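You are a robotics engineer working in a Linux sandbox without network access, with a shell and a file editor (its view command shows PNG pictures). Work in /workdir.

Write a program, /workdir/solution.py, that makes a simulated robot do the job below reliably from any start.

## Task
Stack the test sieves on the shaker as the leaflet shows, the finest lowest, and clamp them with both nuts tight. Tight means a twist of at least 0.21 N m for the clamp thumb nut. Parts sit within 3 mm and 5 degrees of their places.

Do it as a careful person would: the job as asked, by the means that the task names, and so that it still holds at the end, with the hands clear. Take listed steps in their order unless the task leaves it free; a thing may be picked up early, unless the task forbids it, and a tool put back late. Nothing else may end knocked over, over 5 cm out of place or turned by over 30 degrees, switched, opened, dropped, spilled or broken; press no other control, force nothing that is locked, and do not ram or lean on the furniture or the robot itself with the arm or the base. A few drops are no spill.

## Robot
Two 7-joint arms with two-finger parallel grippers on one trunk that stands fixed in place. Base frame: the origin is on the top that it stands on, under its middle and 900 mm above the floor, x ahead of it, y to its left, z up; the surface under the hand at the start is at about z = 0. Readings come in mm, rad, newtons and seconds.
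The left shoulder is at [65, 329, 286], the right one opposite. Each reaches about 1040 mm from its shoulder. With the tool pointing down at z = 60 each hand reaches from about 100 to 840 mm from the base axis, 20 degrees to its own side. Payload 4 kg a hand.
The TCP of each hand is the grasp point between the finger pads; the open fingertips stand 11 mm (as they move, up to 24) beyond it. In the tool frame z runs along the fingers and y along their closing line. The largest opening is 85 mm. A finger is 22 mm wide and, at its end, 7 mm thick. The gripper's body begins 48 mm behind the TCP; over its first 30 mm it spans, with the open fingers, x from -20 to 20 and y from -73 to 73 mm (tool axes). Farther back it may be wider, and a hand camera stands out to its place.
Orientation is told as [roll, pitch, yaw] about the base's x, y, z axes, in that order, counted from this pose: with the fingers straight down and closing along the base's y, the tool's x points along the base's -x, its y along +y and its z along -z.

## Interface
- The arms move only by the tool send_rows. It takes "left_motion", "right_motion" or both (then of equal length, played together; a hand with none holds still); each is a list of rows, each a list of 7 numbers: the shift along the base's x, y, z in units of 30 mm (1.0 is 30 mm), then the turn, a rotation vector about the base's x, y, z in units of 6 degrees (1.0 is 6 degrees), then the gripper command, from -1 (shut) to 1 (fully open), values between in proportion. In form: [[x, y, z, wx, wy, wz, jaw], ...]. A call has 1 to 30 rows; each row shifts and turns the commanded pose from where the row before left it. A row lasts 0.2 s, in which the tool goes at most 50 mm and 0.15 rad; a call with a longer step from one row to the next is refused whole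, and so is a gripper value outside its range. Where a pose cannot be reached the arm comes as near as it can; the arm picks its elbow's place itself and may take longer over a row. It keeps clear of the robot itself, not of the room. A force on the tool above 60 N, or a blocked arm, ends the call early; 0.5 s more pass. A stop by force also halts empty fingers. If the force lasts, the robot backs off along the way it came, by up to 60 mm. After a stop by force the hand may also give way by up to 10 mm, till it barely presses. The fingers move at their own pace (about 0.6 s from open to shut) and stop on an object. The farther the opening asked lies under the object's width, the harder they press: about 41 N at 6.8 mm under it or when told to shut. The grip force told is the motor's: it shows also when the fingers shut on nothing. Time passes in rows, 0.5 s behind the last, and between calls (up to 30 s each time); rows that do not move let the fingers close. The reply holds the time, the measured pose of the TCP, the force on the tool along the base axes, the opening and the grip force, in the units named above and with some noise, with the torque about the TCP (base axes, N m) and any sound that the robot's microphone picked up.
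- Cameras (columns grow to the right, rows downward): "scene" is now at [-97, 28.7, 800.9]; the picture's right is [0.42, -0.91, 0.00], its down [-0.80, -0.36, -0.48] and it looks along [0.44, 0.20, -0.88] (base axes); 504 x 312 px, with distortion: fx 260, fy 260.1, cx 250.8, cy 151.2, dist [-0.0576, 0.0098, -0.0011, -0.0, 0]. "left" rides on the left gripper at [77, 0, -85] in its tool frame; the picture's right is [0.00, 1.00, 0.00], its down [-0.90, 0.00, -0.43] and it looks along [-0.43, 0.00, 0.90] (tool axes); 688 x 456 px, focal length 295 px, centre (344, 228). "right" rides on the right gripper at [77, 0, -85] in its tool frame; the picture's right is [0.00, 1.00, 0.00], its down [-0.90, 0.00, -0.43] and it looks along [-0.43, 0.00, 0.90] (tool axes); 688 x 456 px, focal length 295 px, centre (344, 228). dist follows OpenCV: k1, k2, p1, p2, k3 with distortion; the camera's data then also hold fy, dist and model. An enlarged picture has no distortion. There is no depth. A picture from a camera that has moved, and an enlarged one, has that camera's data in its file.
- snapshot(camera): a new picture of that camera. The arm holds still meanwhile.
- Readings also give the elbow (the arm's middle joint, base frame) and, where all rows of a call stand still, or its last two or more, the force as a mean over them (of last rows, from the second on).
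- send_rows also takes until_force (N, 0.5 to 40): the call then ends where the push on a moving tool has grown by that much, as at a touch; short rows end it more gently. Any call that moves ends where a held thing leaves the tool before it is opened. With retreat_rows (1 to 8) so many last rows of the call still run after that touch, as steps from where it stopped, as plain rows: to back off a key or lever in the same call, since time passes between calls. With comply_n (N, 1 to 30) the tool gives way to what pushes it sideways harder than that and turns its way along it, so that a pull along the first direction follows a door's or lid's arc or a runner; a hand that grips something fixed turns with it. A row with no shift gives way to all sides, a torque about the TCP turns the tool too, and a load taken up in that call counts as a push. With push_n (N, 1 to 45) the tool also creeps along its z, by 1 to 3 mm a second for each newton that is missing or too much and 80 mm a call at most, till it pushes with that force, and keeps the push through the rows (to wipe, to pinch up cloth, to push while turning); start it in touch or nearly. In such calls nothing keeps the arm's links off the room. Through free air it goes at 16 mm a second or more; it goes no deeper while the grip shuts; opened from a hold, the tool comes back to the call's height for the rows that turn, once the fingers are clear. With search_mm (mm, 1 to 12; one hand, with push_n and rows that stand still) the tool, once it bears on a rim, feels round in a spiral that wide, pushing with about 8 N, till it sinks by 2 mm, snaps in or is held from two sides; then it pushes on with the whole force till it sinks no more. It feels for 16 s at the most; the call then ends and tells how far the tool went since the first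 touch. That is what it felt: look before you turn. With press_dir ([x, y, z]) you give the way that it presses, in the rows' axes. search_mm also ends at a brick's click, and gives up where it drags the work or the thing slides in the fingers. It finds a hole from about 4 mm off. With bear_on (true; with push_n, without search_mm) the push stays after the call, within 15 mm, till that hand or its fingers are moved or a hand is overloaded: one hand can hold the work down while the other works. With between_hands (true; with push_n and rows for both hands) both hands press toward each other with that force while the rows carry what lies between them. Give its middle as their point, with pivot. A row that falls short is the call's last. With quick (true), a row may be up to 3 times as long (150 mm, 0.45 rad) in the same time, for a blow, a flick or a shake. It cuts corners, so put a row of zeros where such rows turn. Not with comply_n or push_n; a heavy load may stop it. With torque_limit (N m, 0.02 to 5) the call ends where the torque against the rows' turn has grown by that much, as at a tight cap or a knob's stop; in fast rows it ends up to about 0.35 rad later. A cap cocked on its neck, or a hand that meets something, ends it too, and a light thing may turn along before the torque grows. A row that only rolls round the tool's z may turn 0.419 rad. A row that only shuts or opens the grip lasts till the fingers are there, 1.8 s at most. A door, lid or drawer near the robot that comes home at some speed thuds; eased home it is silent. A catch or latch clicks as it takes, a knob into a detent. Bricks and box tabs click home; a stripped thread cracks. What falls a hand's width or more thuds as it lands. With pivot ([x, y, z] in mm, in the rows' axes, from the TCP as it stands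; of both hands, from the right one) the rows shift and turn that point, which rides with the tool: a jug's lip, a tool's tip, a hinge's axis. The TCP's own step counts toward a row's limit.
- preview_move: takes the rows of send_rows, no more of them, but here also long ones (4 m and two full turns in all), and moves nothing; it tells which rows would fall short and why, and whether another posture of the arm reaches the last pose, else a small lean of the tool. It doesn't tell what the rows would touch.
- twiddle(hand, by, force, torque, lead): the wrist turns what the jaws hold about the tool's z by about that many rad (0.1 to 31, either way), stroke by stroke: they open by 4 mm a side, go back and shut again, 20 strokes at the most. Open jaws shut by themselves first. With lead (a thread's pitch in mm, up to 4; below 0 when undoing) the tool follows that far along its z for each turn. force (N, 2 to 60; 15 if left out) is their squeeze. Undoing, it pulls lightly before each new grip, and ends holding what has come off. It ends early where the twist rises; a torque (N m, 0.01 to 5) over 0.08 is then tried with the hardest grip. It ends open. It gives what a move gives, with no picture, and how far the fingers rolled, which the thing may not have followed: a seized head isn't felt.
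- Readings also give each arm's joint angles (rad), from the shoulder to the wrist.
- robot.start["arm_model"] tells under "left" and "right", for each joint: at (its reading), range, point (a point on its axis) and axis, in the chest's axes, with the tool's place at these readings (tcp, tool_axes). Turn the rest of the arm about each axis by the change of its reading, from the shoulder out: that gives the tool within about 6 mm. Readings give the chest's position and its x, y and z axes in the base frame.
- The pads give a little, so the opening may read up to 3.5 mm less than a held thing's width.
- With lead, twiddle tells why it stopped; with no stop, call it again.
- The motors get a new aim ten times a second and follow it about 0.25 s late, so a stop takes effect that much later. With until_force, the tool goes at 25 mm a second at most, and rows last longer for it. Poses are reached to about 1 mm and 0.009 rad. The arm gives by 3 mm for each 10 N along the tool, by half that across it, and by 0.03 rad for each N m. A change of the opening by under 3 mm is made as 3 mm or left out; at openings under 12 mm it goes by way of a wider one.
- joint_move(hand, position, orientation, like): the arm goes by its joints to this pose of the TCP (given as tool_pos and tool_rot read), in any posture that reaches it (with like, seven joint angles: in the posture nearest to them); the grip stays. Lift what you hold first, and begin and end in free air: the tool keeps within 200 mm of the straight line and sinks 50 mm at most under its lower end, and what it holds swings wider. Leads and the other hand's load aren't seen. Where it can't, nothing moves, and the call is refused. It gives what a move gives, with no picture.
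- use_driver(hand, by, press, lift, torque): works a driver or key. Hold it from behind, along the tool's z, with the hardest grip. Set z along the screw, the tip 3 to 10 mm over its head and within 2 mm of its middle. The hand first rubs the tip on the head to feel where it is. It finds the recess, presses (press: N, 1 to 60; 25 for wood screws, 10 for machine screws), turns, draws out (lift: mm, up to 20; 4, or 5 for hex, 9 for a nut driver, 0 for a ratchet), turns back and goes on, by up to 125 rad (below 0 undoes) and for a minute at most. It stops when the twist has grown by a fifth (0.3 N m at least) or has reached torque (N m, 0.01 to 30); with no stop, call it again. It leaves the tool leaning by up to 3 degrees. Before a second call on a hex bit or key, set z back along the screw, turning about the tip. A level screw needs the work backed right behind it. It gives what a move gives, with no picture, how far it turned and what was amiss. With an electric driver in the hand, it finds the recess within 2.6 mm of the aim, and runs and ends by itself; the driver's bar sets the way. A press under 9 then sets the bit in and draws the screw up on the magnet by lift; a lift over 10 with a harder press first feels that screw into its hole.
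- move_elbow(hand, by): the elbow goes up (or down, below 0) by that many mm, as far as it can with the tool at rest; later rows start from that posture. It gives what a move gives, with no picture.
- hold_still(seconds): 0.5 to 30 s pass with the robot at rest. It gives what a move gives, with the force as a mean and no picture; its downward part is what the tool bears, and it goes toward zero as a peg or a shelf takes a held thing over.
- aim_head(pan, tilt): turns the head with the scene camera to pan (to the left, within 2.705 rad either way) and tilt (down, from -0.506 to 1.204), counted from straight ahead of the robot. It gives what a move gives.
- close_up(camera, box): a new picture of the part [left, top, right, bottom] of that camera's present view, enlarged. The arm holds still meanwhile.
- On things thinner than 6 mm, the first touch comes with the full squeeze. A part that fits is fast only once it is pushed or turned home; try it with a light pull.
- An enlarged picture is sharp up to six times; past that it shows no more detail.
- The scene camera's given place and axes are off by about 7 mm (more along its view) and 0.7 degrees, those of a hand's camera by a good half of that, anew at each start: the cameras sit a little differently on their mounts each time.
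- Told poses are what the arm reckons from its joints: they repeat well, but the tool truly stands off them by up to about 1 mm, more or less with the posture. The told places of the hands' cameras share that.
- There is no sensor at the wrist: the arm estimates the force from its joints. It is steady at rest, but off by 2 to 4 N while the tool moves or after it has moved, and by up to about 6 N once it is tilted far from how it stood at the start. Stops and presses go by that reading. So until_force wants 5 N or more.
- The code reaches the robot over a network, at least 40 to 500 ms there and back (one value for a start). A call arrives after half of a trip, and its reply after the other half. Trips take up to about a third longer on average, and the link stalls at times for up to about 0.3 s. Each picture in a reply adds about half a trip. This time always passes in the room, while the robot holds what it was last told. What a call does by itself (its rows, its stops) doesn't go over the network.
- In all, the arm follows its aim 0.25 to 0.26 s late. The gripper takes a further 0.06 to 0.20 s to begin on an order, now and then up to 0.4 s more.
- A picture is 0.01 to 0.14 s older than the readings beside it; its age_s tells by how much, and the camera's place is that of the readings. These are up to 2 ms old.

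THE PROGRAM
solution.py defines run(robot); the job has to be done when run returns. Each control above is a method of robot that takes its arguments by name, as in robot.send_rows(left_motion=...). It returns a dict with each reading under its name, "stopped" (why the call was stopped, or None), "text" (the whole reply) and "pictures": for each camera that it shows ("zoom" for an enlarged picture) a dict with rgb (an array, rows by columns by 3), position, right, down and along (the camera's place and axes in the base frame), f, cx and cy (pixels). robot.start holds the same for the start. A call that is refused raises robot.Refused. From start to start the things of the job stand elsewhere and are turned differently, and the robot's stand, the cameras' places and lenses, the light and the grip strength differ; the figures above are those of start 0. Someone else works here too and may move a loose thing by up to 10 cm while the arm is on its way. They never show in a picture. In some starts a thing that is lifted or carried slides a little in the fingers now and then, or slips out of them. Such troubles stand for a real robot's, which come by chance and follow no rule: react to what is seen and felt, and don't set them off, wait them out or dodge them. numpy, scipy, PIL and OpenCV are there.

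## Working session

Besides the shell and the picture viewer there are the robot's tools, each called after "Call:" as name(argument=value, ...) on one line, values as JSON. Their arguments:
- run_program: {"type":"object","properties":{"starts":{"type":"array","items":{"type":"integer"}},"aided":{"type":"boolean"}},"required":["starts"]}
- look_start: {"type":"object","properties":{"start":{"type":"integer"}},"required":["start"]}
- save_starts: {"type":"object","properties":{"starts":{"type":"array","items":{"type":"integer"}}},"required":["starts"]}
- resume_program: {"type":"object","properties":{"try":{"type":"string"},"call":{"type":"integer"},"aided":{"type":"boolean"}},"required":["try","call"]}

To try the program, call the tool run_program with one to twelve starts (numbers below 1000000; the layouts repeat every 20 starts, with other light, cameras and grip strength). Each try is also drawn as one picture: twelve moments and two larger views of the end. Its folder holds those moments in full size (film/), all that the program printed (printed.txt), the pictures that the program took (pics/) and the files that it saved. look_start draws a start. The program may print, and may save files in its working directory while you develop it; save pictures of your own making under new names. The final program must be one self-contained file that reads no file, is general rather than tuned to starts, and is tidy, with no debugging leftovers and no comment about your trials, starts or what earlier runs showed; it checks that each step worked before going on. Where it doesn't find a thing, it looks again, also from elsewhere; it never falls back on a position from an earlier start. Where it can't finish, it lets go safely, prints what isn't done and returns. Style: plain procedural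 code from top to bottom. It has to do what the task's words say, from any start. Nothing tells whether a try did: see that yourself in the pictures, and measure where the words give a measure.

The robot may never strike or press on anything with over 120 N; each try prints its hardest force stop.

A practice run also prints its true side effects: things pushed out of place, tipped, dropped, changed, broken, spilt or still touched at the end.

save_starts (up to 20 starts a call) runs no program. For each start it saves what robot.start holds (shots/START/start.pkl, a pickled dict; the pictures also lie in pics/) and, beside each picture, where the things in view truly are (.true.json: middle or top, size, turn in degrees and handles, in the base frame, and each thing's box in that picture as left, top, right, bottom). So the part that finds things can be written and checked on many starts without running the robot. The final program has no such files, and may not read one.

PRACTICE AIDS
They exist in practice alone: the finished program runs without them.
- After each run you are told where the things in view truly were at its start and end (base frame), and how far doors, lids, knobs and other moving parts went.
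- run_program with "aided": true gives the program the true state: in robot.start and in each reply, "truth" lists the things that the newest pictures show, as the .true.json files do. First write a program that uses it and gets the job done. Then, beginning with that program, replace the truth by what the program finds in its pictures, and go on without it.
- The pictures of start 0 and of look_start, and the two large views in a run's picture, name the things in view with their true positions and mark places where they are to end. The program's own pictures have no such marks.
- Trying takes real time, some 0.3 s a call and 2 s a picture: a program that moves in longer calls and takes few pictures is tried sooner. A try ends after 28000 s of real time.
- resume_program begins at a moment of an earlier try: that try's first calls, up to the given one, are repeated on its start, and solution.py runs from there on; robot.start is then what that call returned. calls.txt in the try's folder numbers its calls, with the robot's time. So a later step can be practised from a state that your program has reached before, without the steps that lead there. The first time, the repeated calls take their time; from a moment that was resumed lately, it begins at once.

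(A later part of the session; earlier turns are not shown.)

```bash
cd /workdir
grep -n "first nut\|second nut\|>>>\|twiddle\|centre\|survey\|send_rows\|sound" runs/024_start78/log.txt | sed -n '1,200p' | awk -F: '$1>95' | cut -c1-215 | head -110
```

```text
116:   772 c440 plan_grasp first nut right slant 14 lean 10
117:   785 c447 inspect first nut #70 q 0.47 at [158.3 311.4  19.2] tilt 0.0 err [ 0.3  0.4 -0.8] true tilt 0
118:   785 c447 plan_grasp first nut right slant 20 lean 20
119:   798 c455 pick first nut #71 q 0.56 at [157.8 311.3  19. ] tilt 0.4 err [ -28.2   45.3 -291. ] true tilt 0 held [ 0.5 -0.  21. ] lean 20.4 open 30.1
120:   798 c456 measure_held first nut #72 q 0.61 at [185.  266.1 309.2] tilt 0.4 err [-0.   0.1 -0.8] true tilt 0 held [-0.3 -0.  22.6] lean 20.2 open 30.1
121:   798 c456 plan_placing first nut none
122:   819 c466 set_down first nut 
123:   819 c466 plan_grasp first nut right slant 0 lean 0
124:   838 c475 inspect first nut #73 q 0.42 at [ 246.2 -109.6   19.2] tilt 0.0 err [ 0.2 -0.6 -0.8] true tilt 0
125:   838 c475 plan_grasp first nut right slant 0 lean 0
127:   852 c483 pick first nut #74 q 0.65 at [ 246.2 -109.7   20. ] tilt 0.9 err [-65.8  10.3   0. ] true tilt 180
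128:   852 >>> Trouble: the first nut slipped out of the fingers
130:   986 c549 survey  firs [ 313. -120.   15.] 3 | seco [ 138. -276.   14.] 87
131:   986 c549 plan_grasp first nut left slant 3 lean 0
132:  1026 c557 inspect first nut #75 q 0.49 at [ 312.1 -121.1   19.2] tilt 0.0 err [ 0.1 -1.1 -0.8] true tilt 180
133:  1026 c557 plan_grasp first nut left slant 0 lean 0
135:  1039 c564 pick first nut #76 q 0.63 at [ 312.1 -120.6   16.1] tilt 1.0 err [ 3.1  0.4 -3.9] true tilt 180
136:  1039 >>> Trouble: the first nut slipped out of the fingers
138:  1154 c623 survey  firs [ 309. -121.   14.] 4 | seco [ 138. -276.   14.] 88
139:  1154 c623 plan_grasp first nut right slant 4 lean 0
140:  1198 c632 inspect first nut #77 q 0.47 at [ 307.3 -120.7   19.2] tilt 0.0 err [-1.7  0.3 -0.8] true tilt 180
141:  1198 c632 plan_grasp first nut right slant 0 lean 0
142:  1212 c640 pick first nut #78 q 0.65 at [ 308.6 -120.3   16. ] tilt 0.8 err [170.6 154.7   1. ] true tilt 90 held [-0.7  0.  23.7] lean 0.8 open 30.1
143:  1212 c641 measure_held first nut #79 q 0.61 at [ 308.  -121.2  305.6] tilt 1.0 err [ 0.  -0.2 -4.4] true tilt 180 held [-1.1  0.3 24.8] lean 1.0 open 30.1
144:  1212 c641 plan_placing first nut ok
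145:  1227 c647 measure_seat first nut #80 q 0.91 at [320.1 -12.9 235. ] tilt 0.0 err [1.  0.4]
146:  1227 c648 measure_held first nut #81 q 0.64 at [241.8  -4.8 269.1] tilt 0.4 err [ 0.8  0.2 -3.9] true tilt 179 held [-1.   0.2 24.5] lean 1.3 open 30.1
147:  1230 c651 measure_held first nut #82 q 0.62 at [319.9 -13.  260.2] tilt 0.1 err [ 0.9 -0.  -3.8] true tilt 179 held [-1.   0.  24.6] lean 1.3 open 30.1
148:  1236 c653 lower_into first nut True above [ 0.1  0.2 -4.2] F [0.5 0.1 1.9]
149:  1248 c660 centre right [320.1 -12.9 235. ] -> [320.  -12.6 233.3] moved [-0.1  0.3 -1.7] [-0.3  0.1 -0.3] q0.29 t4 [0.  0.1 0.3] q0.26 t2 err [0.9 0.7]
151:  1248    twiddle  [319.4, -13.4, 255.8] [1.8, 1.5, 1.9] [-0.31, 0.04, -0.1] {'fingers rolled': 16.93, 'strokes': 6}
153:  1311 >>> Trouble: there is no nut between the fingers
155:  1441 c725 survey  firs [ 135. -276.   14.] 92
156:  1441 c725 plan_grasp first nut right slant 43 lean 50
157:  1496 c738 inspect first nut #83 q 0.45 at [ 137.6 -274.9   14.9] tilt 92.2 err [-0.4  0.1 -0.1] true tilt 90
158:  1496 c738 plan_grasp first nut left slant 52 lean 40
159:  1535 c757 pick first nut #84 q 0.40 at [ 135.6 -274.8   14.5] tilt 84.8 err [ -64.4  -86.8 -302.5] true tilt 90 held [ 1.2  0.  22.2] lean 32.7 open 29.1
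160:  1535 c758 measure_held first nut #85 q 0.51 at [ 194.8 -188.4  312.9] tilt 87.9 err [-5.2 -0.4 -4.1] true tilt 90 held [-0.3 -0.1 27.4] lean 35.8 open 29.1
161:  1535 c758 plan_placing first nut none
162:  1562 c769 set_down first nut 
163:  1562 c769 plan_grasp first nut left slant 0 lean 0
164:  1581 c778 inspect first nut #86 q 0.39 at [ 248.7 -110.4   19.2] tilt 0.0 err [-1.3 -0.4 -0.8] true tilt 180
165:  1581 c778 plan_grasp first nut left slant 0 lean 0
166:  1596 c786 pick first nut #87 q 0.66 at [ 249.8 -110.2   15.6] tilt 0.2 err [ -69.2  -96.2 -212.4] true tilt 180 held [-0.8  0.  24. ] lean 0.2 open 29.4
167:  1596 c787 measure_held first nut #88 q 0.66 at [ 249.2 -109.4  305.7] tilt 0.3 err [ 0.2  0.6 -4.3] true tilt 180 held [-1.2 -0.1 24.2] lean 0.3 open 29.4
168:  1596 c787 plan_placing first nut ok
169:  1609 c792 measure_seat first nut #89 q 0.94 at [388.7  80.6 235. ] tilt 0.0 err [-0.2  1.3]
170:  1609 c793 measure_held first nut #90 q 0.65 at [313.2  56.3 270.6] tilt 2.0 err [-0.8  0.3 -4.4] true tilt 180 held [-1.3 -1.4 25. ] lean 1.9 open 29.4
171:  1614 c796 measure_held first nut #91 q 0.63 at [388.6  79.9 260.6] tilt 0.5 err [ 0.6  0.9 -4.4] true tilt 178 held [-0.9  0.1 24.8] lean 1.4 open 29.4
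172:  1620 c798 lower_into first nut True above [ 0.3  0.  -4.5] F [ 2.9 -1.1 -0.4]
173:  1632 c805 centre left [388.7  80.6 235. ] -> [387.9  79.8 235. ] moved [-0.8 -0.9  0. ] [1.5 2.5 3. ] q0.30 t3 [ 1.   1.2 -3. ] q0.28 t2 err [-1.   0.5]
175:  1632    twiddle  [388.7, 79.3, 256.0] [1.0, -0.2, 0.4] [0.13, 0.18, 0.11] {'fingers rolled': 14.835, 'strokes': 6}
177:  1694 >>> Trouble: there is no nut between the fingers
179:  1832 c869 survey  firs [389.  80. 224.] 2
180:  1832 c869 plan_grasp first nut left slant 2 lean 0
181:  1894 c884 inspect first nut #92 q 0.51 at [388.8  79.6 224.3] tilt 0.0 err [-0.2  0.6 -3.7] true tilt 180
182:  1894 c884 plan_grasp first nut left slant 0 lean 0
183:  1909 c892 pick first nut #93 q 0.59 at [389.2  78.9 224.9] tilt 0.6 err [   1.2   -0.1 -112.1] true tilt 180 held [ 0.8 -0.  20.1] lean 0.3 open 28.8
184:  1909 c893 measure_held first nut #94 q 0.61 at [388.4  79.8 332.7] tilt 1.1 err [ 0.4  0.8 -4.3] true tilt 180 held [-0.1 -0.3 21.4] lean 1.2 open 28.8
185:  1909 c893 plan_placing first nut ok
186:  1915 c897 measure_seat first nut #95 q 0.95 at [389.   79.9 235. ] tilt 0.0 err [0.1 0.6]
187:  1915 c898 measure_held first nut #96 q 0.60 at [397.3 157.7 272. ] tilt 0.4 err [ 0.3  0.7 -5. ] true tilt 179 held [-0.2  0.  21.6] lean 1.4 open 28.8
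188:  1920 c901 measure_held first nut #97 q 0.56 at [389.6  81.3 260. ] tilt 0.5 err [-0.4  0.3 -5. ] true tilt 178 held [-0.9 -0.2 21.8] lean 1.9 open 28.8
189:  1926 c903 lower_into first nut True above [ 0.2  0.1 -3.8] F [2.6 0.6 1.2]
190:  1939 c910 centre left [389.   79.9 235. ] -> [388.3  79.3 235.3] moved [-0.7 -0.6  0.3] [ 0.8  0.9 -2.6] q0.28 t3 [1.5 2.1 2.6] q0.33 t3 err [-0.6 -0. ]
192:  1939    twiddle  [389.5, 78.9, 255.6] [-0.7, -1.4, 0.2] [0.2, 0.04, 0.25] {'fingers rolled': 17.977, 'strokes': 6}
194:  2004 >>> Trouble: there is no nut between the fingers
196:  2138 c972 survey  firs [320. -13. 224.] 3
197:  2138 c972 plan_grasp first nut right slant 3 lean 0
198:  2191 c982 inspect first nut #98 q 0.45 at [319.3 -12.6 223.1] tilt 0.0 err [-0.7  0.4 -4.9] true tilt 180
199:  2191 c982 plan_grasp first nut right slant 0 lean 0
200:  2207 c990 pick first nut #99 q 0.64 at [318.9 -12.8 224.5] tilt 0.5 err [  -0.1    0.2 -113.5] true tilt 180 held [ 1.   0.  18.4] lean 0.3 open 30.1
201:  2207 c991 measure_held first nut #100 q 0.63 at [318.  -12.8 334.9] tilt 0.2 err [-1.   0.2 -3.1] true tilt 180 held [ 0.9  0.3 18.7] lean 0.2 open 30.1
202:  2207 c991 plan_placing first nut ok
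203:  2222 c997 measure_seat first nut #101 q 0.87 at [319.9 -12.9 235. ] tilt 0.0 err [0.8 0.5]
204:  2222 c998 measure_held first nut #102 q 0.62 at [242.9 -13.  275. ] tilt 2.2 err [-0.1 -0.  -4. ] true tilt 179 held [ 0.9 -0.4 19.6] lean 1.6 open 30.1
205:  2226 c1001 measure_held first nut #103 q 0.62 at [320.  -13.1 260. ] tilt 0.6 err [ 1.  -0.1 -4. ] true tilt 178 held [ 1.2  0.2 20. ] lean 1.3 open 30.1
206:  2232 c1003 lower_into first nut True above [ 0.1 -0.1 -3.6] F [1.1 0.9 0.8]
207:  2246 c1010 centre right [319.9 -12.9 235. ] -> [319.3 -13.2 233.1] moved [-0.7 -0.3 -1.9] [ 0.4 -0.5  1.2] q0.28 t4 [ 0.8 -0.5 -1.2] q0.28 t1 err [0.2 0.2]
209:  2246    twiddle  [318.9, -14.5, 256.0] [1.8, 0.1, 0.9] [-0.25, 0.13, 0.03] {'fingers rolled': 16.93, 'strokes': 6}
211:  2309 >>> Trouble: there is no nut between the fingers
213:  2443 c1076 survey  firs [389.  80. 224.] 2 | seco [495.  38.   6.] 7
214:  2443 c1076 plan_grasp first nut left slant 2 lean 0
215:  2483 c1084 inspect first nut #104 q 0.43 at [389.7  80.8 227.1] tilt 178.1 err [ 0.7  0.8 -0.9] true tilt 180
216:  2483 c1084 pick first nut 
217:  2483 >>> Trouble: the first nut is not where it was seen
219:  2606 c1145 survey  firs [319. -13. 224.] 3
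220:  2606 c1145 plan_grasp first nut right slant 3 lean 0
221:  2647 c1152 inspect first nut #105 q 0.51 at [320.  -14.4 225.2] tilt 0.0 err [ 1.  -0.4 -2.8] true tilt 180
222:  2647 c1152 plan_grasp first nut right slant 0 lean 0
223:  2662 c1160 pick first nut #106 q 0.62 at [320.1 -13.8 223.8] tilt 1.5 err [   2.1    1.2 -113.2] true tilt 180 held [-0.4  0.  22.1] lean 1.1 open 28.8
224:  2662 c1161 measure_held first nut #107 q 0.63 at [318.8 -14.6 333. ] tilt 0.8 err [ 0.8  0.4 -4. ] true tilt 180 held [-0.6  0.1 22.5] lean 0.8 open 28.8
225:  2662 c1161 plan_placing first nut ok
226:  2668 c1165 measure_seat first nut #108 q 0.89 at [320.1 -13.  235. ] tilt 0.0 err [1.  0.3]
227:  2668 c1166 measure_held first nut #109 q 0.62 at [241.8  -4.8 271.7] tilt 0.3 err [ 0.8  0.2 -4.3] true tilt 179 held [-0.9 -0.2 22.4] lean 1.1 open 28.8
228:  2671 c1169 measure_held first nut #110 q 0.61 at [319.9 -12.9 260. ] tilt 0.4 err [ 0.9  0.1 -4. ] true tilt 179 held [-0.9 -0.  22.2] lean 0.9 open 28.8
229:  2677 c1171 lower_into first nut True above [-0.2 -0.1 -4.5] F [ 0.4  1.5 -0.3]
230:  2690 c1178 centre right [320.1 -13.  235. ] -> [320.4 -12.8 235.9] moved [0.4 0.2 0.9] [-0.8  0.4 -2.9] q0.28 t3 [-2.4  2.   2.9] q0.27 t5 err [1.3 0.5]
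232:  2690    twiddle the grip shut on nothing [319.7, -12.4, 259.6] [2.0, 0.0, 2.4] [-0.01, 0.12, -0.1] {'fingers rolled': 0.0, 'strokes': 0}
234:  2692 >>> Trouble: there is no nut between the fingers
235:  2705 >>> Not done: the first nut is not in its place.
236:  2705 >>> Not done: the second nut is not in its place.
237:  2705 >>> Not done: the first nut is not known to be tight.
238:  2705 >>> Not done: the second nut is not known to be tight.
```

```bash
cd /workdir; wc -l src/*.py; cat src/1_head.py src/2_vision.py
```

```text
  209 src/1_head.py
  224 src/2_vision.py
  210 src/3_find.py
  159 src/4_arm.py
  212 src/5_plan.py
  426 src/6_job.py
 1440 total
"""Stack the test sieves on the shaker, finest lowest, and clamp them with the bar and both nuts.

Lengths are in mm. A pose is a pair (R, t): three axes as columns, and a place, in the base frame.
The hand cameras survey the bench and are calibrated on it; every part is found by fitting the edges
of its known shape to the pictures, and is measured again in the hand before it is put in place.
"""
from contextlib import suppress

import cv2
import numpy as np
from numpy.lib.stride_tricks import sliding_window_view
from scipy.ndimage import uniform_filter1d
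from scipy.spatial.transform import Rotation

UP = np.array([0.0, 0.0, 1.0])
FINGERS_DOWN = np.diag([-1.0, 1.0, -1.0])
CAMERA_PLACE = np.array([76.8, 0.0, -84.1])
CAMERA_AXES = np.array([[0, -0.9028, -0.4301], [1, 0, 0], [0, -0.4301, 0.9028]])

BOARD_SIZE, BOARD_TOP = (620, 260), 12.0
ROD_OFFSET, ROD_TOP = 58.0, 235.0
SIEVE_HUES = {'200 um sieve': 260, '400 um sieve': 220, '600 um sieve': 131,
              '800 um sieve': 47, '1000 um sieve': 24, '1200 um sieve': 2}
STACK = ['pan', *SIEVE_HUES, 'lid']
NUTS = ['first nut', 'second nut']


class Trouble(Exception):
    """A step that did not work."""


class OutOfReach(Trouble):
    """A pose that the arm did not get to."""


# ---------------------------------------------------------------- geometry

def unit(v):
    return v / np.maximum(np.linalg.norm(v, axis=-1, keepdims=True), 1e-9)


def turn(vector):
    return Rotation.from_rotvec(vector).as_matrix()


def yawed(degrees):
    return turn(np.multiply.outer(np.radians(degrees), UP))


def angle(a, b):
    return np.degrees(np.arccos(np.clip(np.sum(unit(a) * unit(b), -1), -1, 1)))


def aligning(a, b):
    """The smallest turn that takes direction a to direction b."""
    axis = np.cross(a, b) + [1e-7, 0, 0]
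    return turn(unit(axis) * np.radians(angle(a, b))[..., None])


def compose(a, b):
    return a[0] @ b[0], a[0] @ b[1] + a[1]


def inverse(pose):
    return pose[0].T, -pose[1] @ pose[0]


def shifted(pose, by):
    return pose[0], pose[1] + by


def tool_axes(roll, pitch, yaw):
    return Rotation.from_euler('xyz', [roll, pitch, yaw], degrees=True).as_matrix() @ FINGERS_DOWN


def directions(step, lean=180):
    """Directions about step degrees apart that lean up to so many degrees from straight up."""
    found = []
    for tilt in np.radians(np.arange(0, lean + 1, step)):
        count = max(1, round(360 * np.sin(tilt) / step))
        around = np.arange(count) * 2 * np.pi / count
        found += [[np.sin(tilt) * np.cos(a), np.sin(tilt) * np.sin(a), np.cos(tilt)] for a in around]
    return np.array(found)


def grid(*ranges):
    return np.stack(np.meshgrid(*ranges, indexing='ij'), -1).reshape(-1, len(ranges))


def span(half, step):
    return np.linspace(-half, half, 2 * int(np.ceil(half / step)) + 1)


# ---------------------------------------------------------------- shapes

def make_shape(tubes=(), slabs=(), circles=(), barrels=(), frames=(), step=4.0):
    """A solid and its edges, in the part's own axes, with z up through its middle.

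    tubes (x, inner radius, outer radius, bottom, top) and slabs (half length, half width, bottom, top)
    are the solid; circles (x, radius, z), frames (half length, half width, z) and the sides of
    barrels (x, radius, bottom, top) are the lines that show in a picture.
    """
    points, tangents = [], []
    for x, radius, z in circles:
        a = np.linspace(0, 2 * np.pi, max(12, round(2 * np.pi * radius / step)), endpoint=False)
        points.append(np.c_[x + radius * np.cos(a), radius * np.sin(a), np.full(len(a), z)])
        tangents.append(np.c_[-np.sin(a), np.cos(a), np.zeros(len(a))])
    for length, width, z in frames:
        for side in (-1, 1):
            for edge, along in ((grid(span(length - step, step), [side * width], [z]), [1, 0, 0]),
                                (grid([side * length], span(width - step, step), [z]), [0, 1, 0])):
                points.append(edge)
                tangents.append(np.tile(along, (len(edge), 1)))
    sides = [(x, radius * side, (bottom + top) / 2 + z) for x, radius, bottom, top in barrels
             for side in (-1, 1) for z in span((top - bottom) / 2 - 2, step)]
    points = np.vstack(points)
    return {'tubes': tubes, 'slabs': slabs, 'points': points, 'tangents': np.vstack(tangents),
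            'sides': np.array(sides).reshape(-1, 3), 'size': np.linalg.norm(points, axis=1).max()}


SIEVE = make_shape(
    tubes=[(0, 26, 29, -6.5, 12.6), (0, 0, 25.5, -13, -6.5)], barrels=[(0, 29, -7, 13)], step=3.0,
    circles=[(0, 28.4, 13), (0, 29, 12.4), (0, 26.4, 13), (0, 25.25, -6.3), (0, 28.9, -7), (0, 25.5, -13)])
LID = make_shape(
    tubes=[(0, 0, 28, -6, -2), (0, 0, 29, -6, -3), (0, 0, 25.5, -12, -6), (0, 0, 12, -2, 11.5)],
    barrels=[(0, 12, -2, 11)], step=3.0,
    circles=[(0, 27.95, -2), (0, 29, -3), (0, 29, -6), (0, 11.9, 11.2), (0, 12, -2), (0, 25.5, -12)])
NUT = make_shape(
    tubes=[(0, 4.3, 14.5, -4.5, 7.3), (0, 4.3, 7.4, -7.3, -4.5)], barrels=[(0, 15.2, -4.5, 7.5)], step=1.5,
    circles=[(0, 14.4, 7.5), (0, 14.7, 6.9), (0, 4.45, 6.8), (0, 14.7, -3.9), (0, 14.4, -4.5),
             (0, 7.2, -7.2), (0, 7.5, -4.5), (0, 4.45, -6.8)])
BAR = make_shape(
    slabs=[(73.8, 12.8, -4.8, 4.8)], frames=[(73.8, 12.8, 4.8), (73.8, 12.8, -4.8)],
    circles=[(x, 5, z) for x in (-ROD_OFFSET, ROD_OFFSET) for z in (-4.8, 4.8)])
SHAKER = make_shape(
    slabs=[(80, 50, -34, 0)], tubes=[(0, 26.2, 32.2, 0, 6)], frames=[(80, 50, -2)],
    circles=[(0, 26.2, 6), (0, 32.2, 6), (0, 32.2, 0), (0, 26.2, 0)],
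    barrels=[(x, 6, 10, 160) for x in (-ROD_OFFSET, ROD_OFFSET)], step=6.0)


def rod_tips(*offsets):
    return make_shape(tubes=[(x, 0, 4, -24, -1) for x in offsets], barrels=[(x, 4, -14, -1) for x in offsets],
                      circles=[(x, radius, z) for x in offsets for radius, z in ((3, 0), (4, -1))], step=0.8)


ONE_TIP, BOTH_TIPS = rod_tips(0), rod_tips(-ROD_OFFSET, ROD_OFFSET)


def shape_of(name):
    return NUT if name in NUTS else {'lid': LID, 'bar': BAR, 'shaker': SHAKER}.get(name, SIEVE)


def inside(shape, points, skin=0.15):
    x, y, z = np.moveaxis(points, -1, 0)
    found = np.zeros(x.shape, bool)
    for middle, inner, outer, bottom, top in shape['tubes']:
        radius = np.hypot(x - middle, y)
        found |= (radius > (inner and inner + skin)) & (radius < outer - skin) & (z > bottom + skin) & (z < top - skin)
    for length, width, bottom, top in shape['slabs']:
        found |= (abs(x) < length - skin) & (abs(y) < width - skin) & (z > bottom + skin) & (z < top - skin)
    return found


def outline(shape, eyes):
    """For each eye (in the part's axes): points on the edges, their tangents, and which of them it sees."""
    x, radius, z = shape['sides'].T
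    bearing = np.arctan2(eyes[:, 1:2], eyes[:, :1] - x)
    bearing = bearing + np.arccos(np.clip(radius / np.hypot(eyes[:, 1:2], eyes[:, :1] - x + 1e-6), -1, 1))
    sides = np.stack([x + radius * np.cos(bearing), radius * np.sin(bearing), z + 0 * bearing], -1)
    fixed = np.broadcast_to(shape['points'], (len(eyes), *shape['points'].shape))
    points = np.concatenate([fixed, sides], 1).astype(np.float32)
    tangents = np.vstack([shape['tangents'], np.tile(UP, (len(x), 1))])
    rays = unit(eyes[:, None] - points).astype(np.float32)
    seen = np.ones(points.shape[:2], bool)
    for distance in (1, 2, 3.5, *np.arange(5, 58, 2.5)):
        seen &= ~inside(shape, points + np.float32(distance) * rays)
    return points, tangents, seen


def fingertip(opening):
    """How far the fingertips stand beyond the TCP."""
    return np.sqrt(57.0 ** 2 - (opening / 2 - 4.9) ** 2) - 32.5


def finger_boxes(opening):
    """Fingers, knuckles and palm as boxes (lowest corner, highest corner) in the tool's axes."""
    gap, tip = opening / 2, fingertip(opening)
    half = [([-11, gap, -30], [11, gap + 7.5, tip]),
            ([-11, gap, -30], [11, gap + 14, tip - 7]),
            ([-19, gap, -50], [19, min(gap + 31, 73), tip - 42]),
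            ([-20, 0, -75], [20, max(gap + 25, 62), -34])]
    mirrored = [([low[0], -high[1], low[2]], [high[0], -low[1], high[2]]) for low, high in half]
    return np.array(half + mirrored, float)


def gripper_points(opening):
    """Points on the skin of the gripper, its camera and the wrist, in the tool's axes."""
    boxes = [*finger_boxes(opening), ([37, -12, -116], [96, 12, -84]), ([-54, -16, -121], [-37, 16, -85]),
             ([44, -45, -169], [76, 45, -137])]
    parts = []
    for low, high in boxes:
        points = grid(*[np.linspace(a, b, int((b - a) / 9) + 2) for a, b in zip(low, high)])
        parts.append(points[((points == low) | (points == high)).any(1)])
    ring = yawed(np.arange(0, 360, 12))[:, :, 0]
    for radius, heights in ((37, np.arange(-150, -60, 14)), (45, np.arange(-330, -150, 25))):
        parts += [ring * radius + UP * z for z in heights]
    return np.vstack(parts)


# ---------------------------------------------------------------- pictures

def make_view(picture, hand, tool, opening):
    """A picture with its camera's data as told, and the pose and opening of the hand that took it."""
    u, _, vt = np.linalg.svd(np.transpose([picture['right'], picture['down'], picture['along']]))
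    rgb = np.asarray(picture['rgb'], np.float32)
    return {'hand': hand, 'tool': tool, 'opening': opening, 'told': (u @ vt, np.array(picture['position'], float)),
            'f': picture['f'], 'centre': np.array([picture['cx'], picture['cy']]) - 0.5, 'rgb': rgb,
            'log': cv2.GaussianBlur(np.log(rgb + 25), (0, 0), 0.6 if picture['f'] < 500 else 1.2)}


def mount_view(view, mount):
    """Put the camera where it truly sits (mount: its shift and turn in its own axes), and mask the gripper."""
    axes, place = view['told']
    view['axes'], view['eye'] = axes @ turn(mount[3:]), place + axes @ mount[:3]
    view['free'] = np.ones(view['rgb'].shape[:2], np.uint8)
    for box in finger_boxes(view['opening']):
        pixels = project(view, grid(*box.T) @ view['tool'][0].T + view['tool'][1])
        cv2.fillConvexPoly(view['free'], cv2.convexHull(np.clip(pixels, -2e4, 2e4).astype(np.int32)), 0)
    view['free'] = cv2.erode(view['free'], np.ones((5, 5)), borderValue=0)
    return view


def project(view, points):
    local = (points - view['eye']) @ view['axes']
    return view['centre'] + view['f'] * local[..., :2] / np.maximum(local[..., 2:], 1.0)


def sample(image, pixels):
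    return cv2.remap(image, np.atleast_3d(pixels.T).T.astype(np.float32), None, cv2.INTER_LINEAR)


def shows(view, points):
    return sample(view['free'], project(view, np.reshape(points, (1, -1, 3))))[0] > 0


def plane(z, step, x=(-60, 720), y=(-620, 680)):
    """A level grid of points over the bench, rows along y."""
    xs, ys = np.meshgrid(np.arange(*x, step), np.arange(*y, step))
    return np.dstack([xs, ys, np.full(xs.shape, z)]).astype(float)


# ---------------------------------------------------------------- calibration

def features(view):
    """Features of the picture as seen from straight above: their rays in the camera's axes, and descriptors."""
    step = 1.1
    points = plane(10, step)
    pixels = project(view, points)
    top = cv2.remap(view['rgb'].mean(2).astype(np.uint8), pixels.astype(np.float32), None, cv2.INTER_CUBIC)
    sift = cv2.SIFT_create(1500, contrastThreshold=0.015)
    keys = sift.detect(top, sample(cv2.erode(view['free'], np.ones((15, 15))), pixels))
    keys = list({(round(key.pt[0]), round(key.pt[1])): key for key in keys}.values())
    for key in keys:
        key.angle = 0
    keys, descriptors = sift.compute(top, keys)
    places = points[0, 0] + np.array([[*key.pt, 0.25] for key in keys]) * step - 0.25 * step
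    return unit((places - view['eye']) @ view['axes']), descriptors


def ray_gaps(eyes, axes, first, second, ray1, ray2):
    """By how many radians matched rays miss each other, and how far along each of them that is."""
    a, b = np.einsum('nij,nj->ni', axes[first], ray1), np.einsum('nij,nj->ni', axes[second], ray2)
    normal, base = np.cross(a, b), eyes[second] - eyes[first]
    depths = [np.sum(np.cross(base, ray) * normal, 1) / np.sum(normal ** 2, 1) for ray in (b, a)]
    return np.sum(base * unit(normal), 1) / np.hypot(*depths), np.minimum(*depths)


def calibrate(views):
    """Each hand camera's shift and turn on its mount, such that rays to the same feature meet."""
    found = [features(mount_view(view, np.zeros(6))) for view in views]
    pairs = [(i, j, found[i][0][best.queryIdx], found[j][0][best.trainIdx])
             for i in range(len(views)) for j in range(i)
             for best, other in cv2.BFMatcher().knnMatch(found[i][1], found[j][1], k=2)
             if best.distance < 0.7 * other.distance]
    if len(pairs) < 200:
        raise Trouble('the pictures show too little to calibrate the cameras')
    pairs = [np.array(column) for column in zip(*pairs)]
    eyes, axes = np.array([view['eye'] for view in views]), np.array([view['axes'] for view in views])
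    gaps, depths = ray_gaps(eyes, axes, *pairs)
    pairs = [column[(abs(gaps) < 0.04) & (depths > 100) & (depths < 1000)] for column in pairs]
    owner = np.array([view['hand'] == 'left' for view in views], int)
    mount_spread, view_spread = np.repeat([5, 0.01], 3), np.repeat([0.3, 0.0007], 3)

    def misses(x):
        x = x.reshape(-1, 6)
        off = x[owner] * mount_spread + x[2:] * view_spread
        return 295 * ray_gaps(eyes + np.einsum('nij,nj->ni', axes, off[:, :3]), axes @ turn(off[:, 3:]), *pairs)[0]

    x = np.zeros(6 * (2 + len(views)))
    for scale in (3, 3, 1.5, 0.7, 0.5, 0.5, 0.5):
        miss = misses(x)
        slopes = np.array([misses(x + step) - miss for step in 1e-3 * np.eye(len(x))]) / 1e-3
        weighted = slopes / (scale ** 2 + miss ** 2)
        x -= np.linalg.solve(weighted @ slopes.T + np.eye(len(x)), weighted @ miss + x)
    return {'right': x[:6] * mount_spread, 'left': x[6:12] * mount_spread}


def reading_bias(views):
    """By how much an arm's readings of its TCP stand off the places that are told for its camera."""
    slopes = np.vstack([np.c_[view['tool'][0], np.eye(3)] for view in views] + [0.2 * np.eye(6)[3:]])
    gaps = np.concatenate([view['told'][1] - view['tool'][1] for view in views] + [np.zeros(3)])
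    return np.linalg.lstsq(slopes, gaps, rcond=None)[0][3:]


# ---------------------------------------------------------------- fitting shapes to edges

def doubled_angles(image):
    """Cosine and sine of twice the direction of the edge at each pixel; near zero where there is none."""
    dy, dx = np.gradient(image, axis=(0, 1))
    xx, yy, xy = (dx * dx).mean(2), (dy * dy).mean(2), (dx * dy).mean(2)
    return np.dstack([yy - xx, -2 * xy]) / (xx + yy + 0.04 ** 2)[..., None]


def edge_field(view, point, scale, half):
    """The picture as from a camera aimed at the point, scale mm to a pixel: that camera's axes, and the
    edges' directions as doubled angles."""
    along = unit(point - view['eye'])
    right = unit(np.cross(view['axes'][:, 1], along))
    axes = np.c_[right, np.cross(along, right), along]
    finer = view['f'] * scale / np.linalg.norm(point - view['eye'])
    steps = np.arange(-half, half + 1) * scale
    pixels = project(view, point + steps[None, :, None] * axes[:, 0] + steps[:, None, None] * axes[:, 1])
    image = sample(cv2.GaussianBlur(view['log'], (0, 0), 0.4 * finer) if finer > 1.5 else view['log'], pixels)
    free = cv2.erode(sample(view['free'], pixels), np.ones((3, 3))).astype(np.float32)
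    field = doubled_angles(image) * free[..., None]
    return axes, cv2.GaussianBlur(field, (0, 0), 0.6)


def spot(shape, point, turns, shifts, views, count=4):
    """The first turn, and those unlike it that match the pictures' edges best, each with its best shift."""
    half = 24
    scale = shape['size'] / (half - 4)
    reach = int(np.ceil(np.linalg.norm(shifts, axis=1).max() / scale))
    total = np.zeros((len(turns), len(shifts))) - 1e-3 * np.linalg.norm(shifts, axis=1)
    for view in views:
        axes, field = edge_field(view, point, scale, half + reach)
        points, tangents, seen = outline(shape, (view['eye'] - point) @ turns)
        to_camera = np.swapaxes(turns, 1, 2) @ axes
        local, tangents = points @ to_camera, tangents @ to_camera
        depth = np.linalg.norm(point - view['eye'])
        cells = np.rint(local[..., :2] * depth / (depth + local[..., 2:]) / scale).astype(int)
        cells = np.clip(cells + half, 0, 2 * half)
        line = (tangents[..., 0] + 1j * tangents[..., 1]) ** 2 * seen
        line = line / np.sqrt(abs(line) + 1e-6)
        line = line / np.sqrt(abs(line).sum(1, keepdims=True))
        templates = np.zeros((len(turns), 2, 2 * half + 1, 2 * half + 1), np.float32)
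        for channel, part in enumerate((line.real, line.imag)):
            np.add.at(templates, (np.arange(len(turns))[:, None], channel, cells[..., 1], cells[..., 0]), part)
        patches = sliding_window_view(field, (2 * half + 1, 2 * half + 1), (0, 1))
        response = templates.reshape(len(turns), -1) @ patches.reshape((2 * reach + 1) ** 2, -1).T
        moved = np.rint(shifts @ axes[:, :2] / scale).astype(int) + reach
        total += response[:, moved[:, 1] * (2 * reach + 1) + moved[:, 0]]
    best, chosen, axis = total.max(1), {0}, turns[:, :, 0 if shape is BAR else 2]
    for _ in range(count):
        chosen.add(best.argmax())
        best[angle(axis, axis[best.argmax()]) < 20] = -np.inf
    return [(turns[k], point + shifts[total[k].argmax()]) for k in sorted(chosen)]


def find_edges(shape, pose, view, reach):
    """Seek each visible edge point up to reach mm to either side. Gives the points (in the part's axes), the
    normals of the planes through the eye in which the edges were found, and how clear the edges are."""
    R, t = pose
    points, tangents, seen = outline(shape, (view['eye'] - t)[None] @ R)
    world, along = points[0] @ R.T + t, tangents @ R.T
    across = np.cross(unit(world - view['eye']), along)
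    keep = seen[0] & shows(view, world) & (np.linalg.norm(across, axis=1) > 0.3)
    if not keep.any():
        return np.zeros((0, 3)), np.zeros((0, 3)), np.zeros(0)
    world, along, across = world[keep], along[keep], unit(across[keep])
    pixel = np.linalg.norm(t - view['eye']) / view['f']
    blur = max(0.7 * pixel, reach / 5)
    steps = span(reach + blur, blur / 2)
    line = world[:, None] + steps[:, None] * across[:, None]
    profiles = np.array([sample(view['log'], project(view, line + k * blur * along[:, None])) for k in (-1.5, 0, 1.5)])
    slopes = profiles[:, :, 4:] - profiles[:, :, :-4]
    # A true edge rises alike at neighbouring points; a mesh or a grain does not.
    steady = np.mean(uniform_filter1d(slopes.mean(0), 3, 0) ** 2, 2)
    strength = steady / (uniform_filter1d(np.mean(slopes ** 2, (0, 3)), 3, 0) + 0.05 ** 2)
    contrast, steps = np.sqrt(steady), steps[2:-2]
    peak = np.zeros(contrast.shape, bool)
    peak[:, 1:-1] = (contrast[:, 1:-1] >= contrast[:, :-2]) & (contrast[:, 1:-1] > contrast[:, 2:])
    peak &= sample(view['free'], project(view, line)).all(1)[:, None]
    merit = peak * strength * contrast / (contrast + 0.1) * np.exp(-(steps / reach) ** 2)
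    k, rows = np.clip(merit.argmax(1), 1, len(steps) - 2), np.arange(len(world))
    before, at, after = contrast[rows, k - 1], contrast[rows, k], contrast[rows, k + 1]
    fraction = np.clip((after - before) / (2 * (2 * at - before - after) + 1e-9), -1, 1)
    offset = steps[k] + (steps[1] - steps[0]) * fraction
    normals = unit(np.cross(world + offset[:, None] * across - view['eye'], along))
    return points[0][keep], normals, (strength * peak)[rows, k]


def best_of(fits):
    return max(fits, key=lambda found: found[1])


def fit(shape, pose, views, reach=3.0, spread=(10, 10, 10, 20, 20, 20), frame=np.eye(3)):
    """Move a pose till the shape's edges lie on those in the pictures; also gives how well they then do (0 to 1).

    spread tells how far the given pose may be off, along and about the frame's axes (mm, degrees).
    """
    R, t = pose
    stiffness = np.kron(np.eye(2), frame) / np.r_[spread[:3], np.radians(spread[3:])]
    stiffness = stiffness @ stiffness.T
    for width in np.geomspace(reach, 0.7, 7):
        found = []
        for view in views:
            pixel = np.linalg.norm(t - view['eye']) / view['f']
            points, normals, strength = find_edges(shape, (R, t), view, max(width, 1.3 * pixel))
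            found.append(np.c_[points, normals, normals @ view['eye'], strength, 0 * strength + 0.3 * pixel + 0.2])
        found = np.vstack(found)
        points, normals, (level, strength, noise) = found[:, :3], found[:, 3:6], found[:, 6:].T
        for _ in range(3):
            miss = np.sum(normals * (points @ R.T + t), 1) - level
            slopes = np.c_[normals, np.cross(points @ R.T, normals)]
            weighted = slopes.T * 0.3 * strength / (np.maximum(noise, width / 3) ** 2 + miss ** 2)
            drift = np.r_[t - pose[1], Rotation.from_matrix(R @ pose[0].T).as_rotvec()]
            step = -np.linalg.solve(weighted @ slopes + stiffness, weighted @ miss + stiffness @ drift)
            R, t = turn(step[3:]) @ R, t + step[:3]
    support = np.sum(strength * np.exp(-(miss / noise) ** 2 / 2))
    return (R, t), support / np.sqrt((len(miss) + 10) * len(views) * 0.6 * len(shape['points']))
```

```bash
cd /workdir; cat src/3_find.py
```

```text
# ---------------------------------------------------------------- finding things

MAP_STEP = 2.0


def top_view(views, paint, z):
    """The mean over the views of paint(view, pixels) on a level plane; zero where under two views see it."""
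    points = plane(z, MAP_STEP)
    total, count = 0.0, 0.0
    for view in views:
        pixels = project(view, points)
        free = cv2.erode(sample(view['free'], pixels), np.ones((3, 3))).astype(np.float32)
        total, count = total + free * paint(view, pixels), count + free
    return np.where(count >= 2, total / np.maximum(count, 1), 0)


def kernel_cells(radius):
    steps = span(np.ceil(radius / MAP_STEP) * MAP_STEP, MAP_STEP)
    return np.meshgrid(steps, steps)


def peaks(score, count, apart):
    """Indices of the highest places of a map, at least so many mm apart."""
    score, found = score.copy(), []
    for _ in range(count):
        found.append(np.unravel_index(score.argmax(), score.shape))
        cv2.circle(score, [int(k) for k in found[-1][::-1]], int(apart / MAP_STEP), -1e9, -1)
    return found


def rectangles(top, length, width, z, count=1):
    """Poses of the rectangles on a top view that stand out most from a band round them."""
    x, y = kernel_cells(np.hypot(length, width) / 2 + 25)
    best, best_yaw = np.full(top.shape, -1e9), np.zeros(top.shape)
    for yaw in np.arange(0, 180, min(4, 600 / length)):
        cos, sin = np.cos(np.radians(yaw)), np.sin(np.radians(yaw))
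        beyond = np.maximum(abs(x * cos + y * sin) - length / 2, abs(y * cos - x * sin) - width / 2)
        within, around = (beyond < 0) & (beyond > -25), (beyond > 0) & (beyond < 25)
        score = cv2.filter2D(top.astype(np.float32), -1, within / within.sum() - around / around.sum())
        best_yaw[score > best] = yaw
        best = np.maximum(best, score)
    return [(yawed(best_yaw[k]), plane(z, MAP_STEP)[k]) for k in peaks(best, count, length / 2)]


def roundness(views, radius, z):
    """A top view of how well the edges round each place run in a circle of about this radius."""
    def paint(view, pixels):
        field = doubled_angles(sample(cv2.GaussianBlur(view['log'], (0, 0), 0.5), pixels))
        return field[..., 0] + 1j * field[..., 1]

    field = top_view(views, paint, z)
    x, y = kernel_cells(radius + 12)
    ring = np.exp(-((np.hypot(x, y) - radius + 1) / 5) ** 2)
    ring = ring / ring.sum() * np.exp(2j * np.arctan2(x, -y))
    return cv2.filter2D(field.real, -1, ring.real) + cv2.filter2D(field.imag, -1, ring.imag)


def beyond_board(board, points):
    """How far outside the board's outline the points lie; below zero over it."""
    return (abs((points - board[1]) @ board[0])[..., :2] - np.array(BOARD_SIZE) / 2).max(-1)


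def ground(board, points):
    return BOARD_TOP * (beyond_board(board, points) < 0)


def find_board(views):
    """The board is the grey rectangle on the wood."""
    def paint(view, pixels):
        return np.clip(0.8 - sample(view['log'][..., 0] - view['log'][..., 2], pixels), 0, 0.7)

    return rectangles(top_view(views, paint, BOARD_TOP), *BOARD_SIZE, BOARD_TOP)[0]


def board_white(views, board):
    """The colour in which these views show the board."""
    spots = grid(span(300, 10), span(120, 10), [0]) @ board[0].T + board[1]
    return np.median(np.vstack([sample(view['rgb'], project(view, spots[None]))[0][shows(view, spots)]
                                for view in views]), 0)


def colours(view, pixels):
    """Hue, saturation and value at these pixels, with the board as white."""
    rgb = sample(view['rgb'], pixels) / view['white']
    return np.moveaxis(cv2.cvtColor(rgb, cv2.COLOR_RGB2HSV), -1, 0)


def tint(name, view, pixels):
    """Which of these pixels have the colour that marks the named thing."""
    hue, saturation, value = colours(view, pixels)
    if name in SIEVE_HUES:
        leeway, palest = (7, 0.58) if 10 < SIEVE_HUES[name] < 60 else (13, 0.4)  # Warm hues are close to the wood's.
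        return (abs((hue - SIEVE_HUES[name] + 180) % 360 - 180) < leeway) & (saturation > palest)
    if name in NUTS:
        return (hue < 65) & ((hue > 37.5) & (saturation > 0.3) | (hue > 31) & (saturation > 0.6))
    if name == 'shaker':
        return (abs(hue - 214) < 15) & (abs(saturation - 0.26) < 0.14)
    if name == 'pan':
        return (saturation < 0.22) & (value > 0.45)
    return (saturation < 0.35) & (value < 0.55)


def best_views(views, point, count=6):
    around = point + grid([-15, 15], [-15, 15], [0])
    return sorted((view for view in views if shows(view, around).all()),
                  key=lambda view: np.linalg.norm(view['eye'] - point))[:count]


def body(shape, pose, step=4.0):
    """Points that fill a thing."""
    points = grid(*[np.linspace(-half, half, int(2 * half / step) + 2) for half in abs(shape['points']).max(0)])
    return np.vstack([points[inside(shape, points, -0.1)], shape['points']]) @ pose[0].T + pose[1]


def likeness(name, pose, views):
    """From 0 to 1: how well the colour at this pose suits the named thing."""
    knob = grid(span(6, 3), span(6, 3), [8]) @ pose[0].T + pose[1]
    points = knob if name == 'lid' else body(shape_of(name), pose)
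    share = np.mean(np.concatenate([tint(name, view, project(view, points[None]))[0][shows(view, points)]
                                    for view in views] + [[0]]))
    return np.interp(share, {'pan': (0.5, 0.75), 'bar': (0.2, 0.6), 'lid': (0.3, 0.8)}.get(name, (0.05, 0.2)), (0, 1))


def oddness(shape, pose, board):
    """How unlike a thing at rest a pose is: off the ground or in it, propped up by nothing, or overturned."""
    points = shape['points'] @ pose[0].T + pose[1]
    gap = abs((points[:, 2] - ground(board, points)).min())
    tilt = angle(pose[0][:, 2], UP)
    askew = min(tilt, abs(tilt - 90), 180 - tilt) * (abs(beyond_board(board, pose[1])) > shape['size'])
    return (np.clip(gap - 2.5, 0, 8) * 0.012 + np.clip(askew - 6, 0, 12) * 0.008
            + 0.05 * (tilt > 60) + 0.12 * (tilt > 120))


def locate(shape, point, views, board, within):
    """The pose of a thing that rests within so many mm of the point, and how well it fits."""
    turns = yawed(np.arange(0, 180, 3)) if shape is BAR else aligning(UP, directions(15))
    steps = span(within, shape['size'] / 22)
    standing = np.array([0, BOARD_TOP]) - shape['points'][:, 2].min() - point[2]
    starts = spot(shape, point, turns, grid(steps, steps, steps), views)
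    if shape is not BAR and abs(standing).min() < 20:
        starts += spot(shape, point, turns[:1], grid(steps, steps, standing), views, 0)
    fits = [fit(shape, pose, views, 2.5, (10, 10, 10, 0.3 if shape is BAR else 20, 20, 20), pose[0]) for pose in starts]
    return best_of((pose, quality - oddness(shape, pose, board)) for pose, quality in fits)


def find_shaker(views, board):
    top = top_view(views, lambda view, pixels: tint('shaker', view, pixels), 46)
    pose = rectangles(top * (beyond_board(board, plane(46, MAP_STEP)) < 60), 160, 100, 46)[0]
    return fit(SHAKER, pose, best_views(views, pose[1], 10), 6, (5, 5, 1, 0.1, 0.1, 5))


def footprints(things, margin):
    """A top view that is 0 under these things and within the margin of them, else 1."""
    cells = plane(0, MAP_STEP)
    free = np.ones(cells.shape[:2], np.float32)
    for name, pose in things.items():
        filled = (body(shape_of(name), pose)[:, :2] - cells[0, 0, :2]) / MAP_STEP
        cv2.fillConvexPoly(free, cv2.convexHull(np.rint(filled).astype(np.int32)), 0)
    return cv2.erode(free, (np.hypot(*kernel_cells(margin)) <= margin).astype(np.uint8))


def likely_places(name, views, level, allowed):
    """Where on a level the colour and the outline of the named thing show most."""
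    z, radius = (level + 5, 15) if name in NUTS else (level + 16, 29)
    top = top_view(views, lambda view, pixels: tint(name, view, pixels), z) * allowed
    if name == 'bar':
        return [pose[1] for pose in rectangles(top, 148, 26, z, 2)]
    disc = np.hypot(*kernel_cells(radius)) < radius
    share = cv2.filter2D(top, -1, disc / disc.sum()) / (0.6 if name == 'pan' else 0.12)
    score = roundness(views, radius, z) * allowed * np.clip(share, 0.2, 1)
    return [plane(z, MAP_STEP)[k] for k in peaks(score, 3 if name in SIEVE_HUES else 5, radius)]


def find_thing(name, views, board, points, known, wrong):
    """The pose near one of the points that suits a thing best, leaving out the known things and the places
    found wrong before; None if none suits it."""
    shape, best, best_merit = shape_of(name), None, 0.12
    for point in points:
        near = best_views(views, point)
        if len(near) >= 2:
            pose, quality = locate(shape, point, near, board, 12)
            merit = (quality * max(likeness(name, pose, near), 0.0 if name in SIEVE_HUES else 0.4)
                     - np.clip(beyond_board(board, pose[1]) - 75, 0, 200) / 1000
                     - sum(0.12 for place in wrong if np.linalg.norm(place - pose[1]) < 12))
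            if merit > best_merit and not any(np.linalg.norm(other[1] - pose[1]) < 15 for other in known.values()):
                best, best_merit = pose, merit
    return best


def clutter(views, board, known):
    """Heights of whatever else stands on the bench: the space through which no view sees bare ground."""
    cells = plane(0, 3 * MAP_STEP)
    heights, standing = np.zeros(cells.shape[:2], np.float32), np.ones(cells.shape[:2], bool)
    for z in range(10, 260, 16):
        points = cells + z * UP
        for view in views:
            pixels = project(view, points)
            hue, saturation, value = colours(view, pixels)
            hits = points + (points - view['eye']) * (z - BOARD_TOP) / (view['eye'][2] - z)
            bare = np.where(beyond_board(board, hits) < 0, saturation < 0.2,
                            (abs(hue - 33) < 9) & (saturation > 0.2) & (saturation < 0.62))
            standing &= ~(bare & (value > 0.55) & (sample(view['free'], pixels) > 0))
        heights[standing] = z
    heights = cv2.resize(heights, plane(0, MAP_STEP).shape[1::-1], interpolation=cv2.INTER_NEAREST)
    heights *= footprints(known, 12) * (beyond_board(board, plane(0, MAP_STEP)) > 8)
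    heights = cv2.morphologyEx(heights, cv2.MORPH_OPEN, np.ones((7, 7)))
    # Clear glass shows the ground through it, so allow for more than is seen.
    return np.minimum(cv2.dilate(heights, (np.hypot(*kernel_cells(12)) <= 12).astype(np.uint8)) * 1.8, 270)
```

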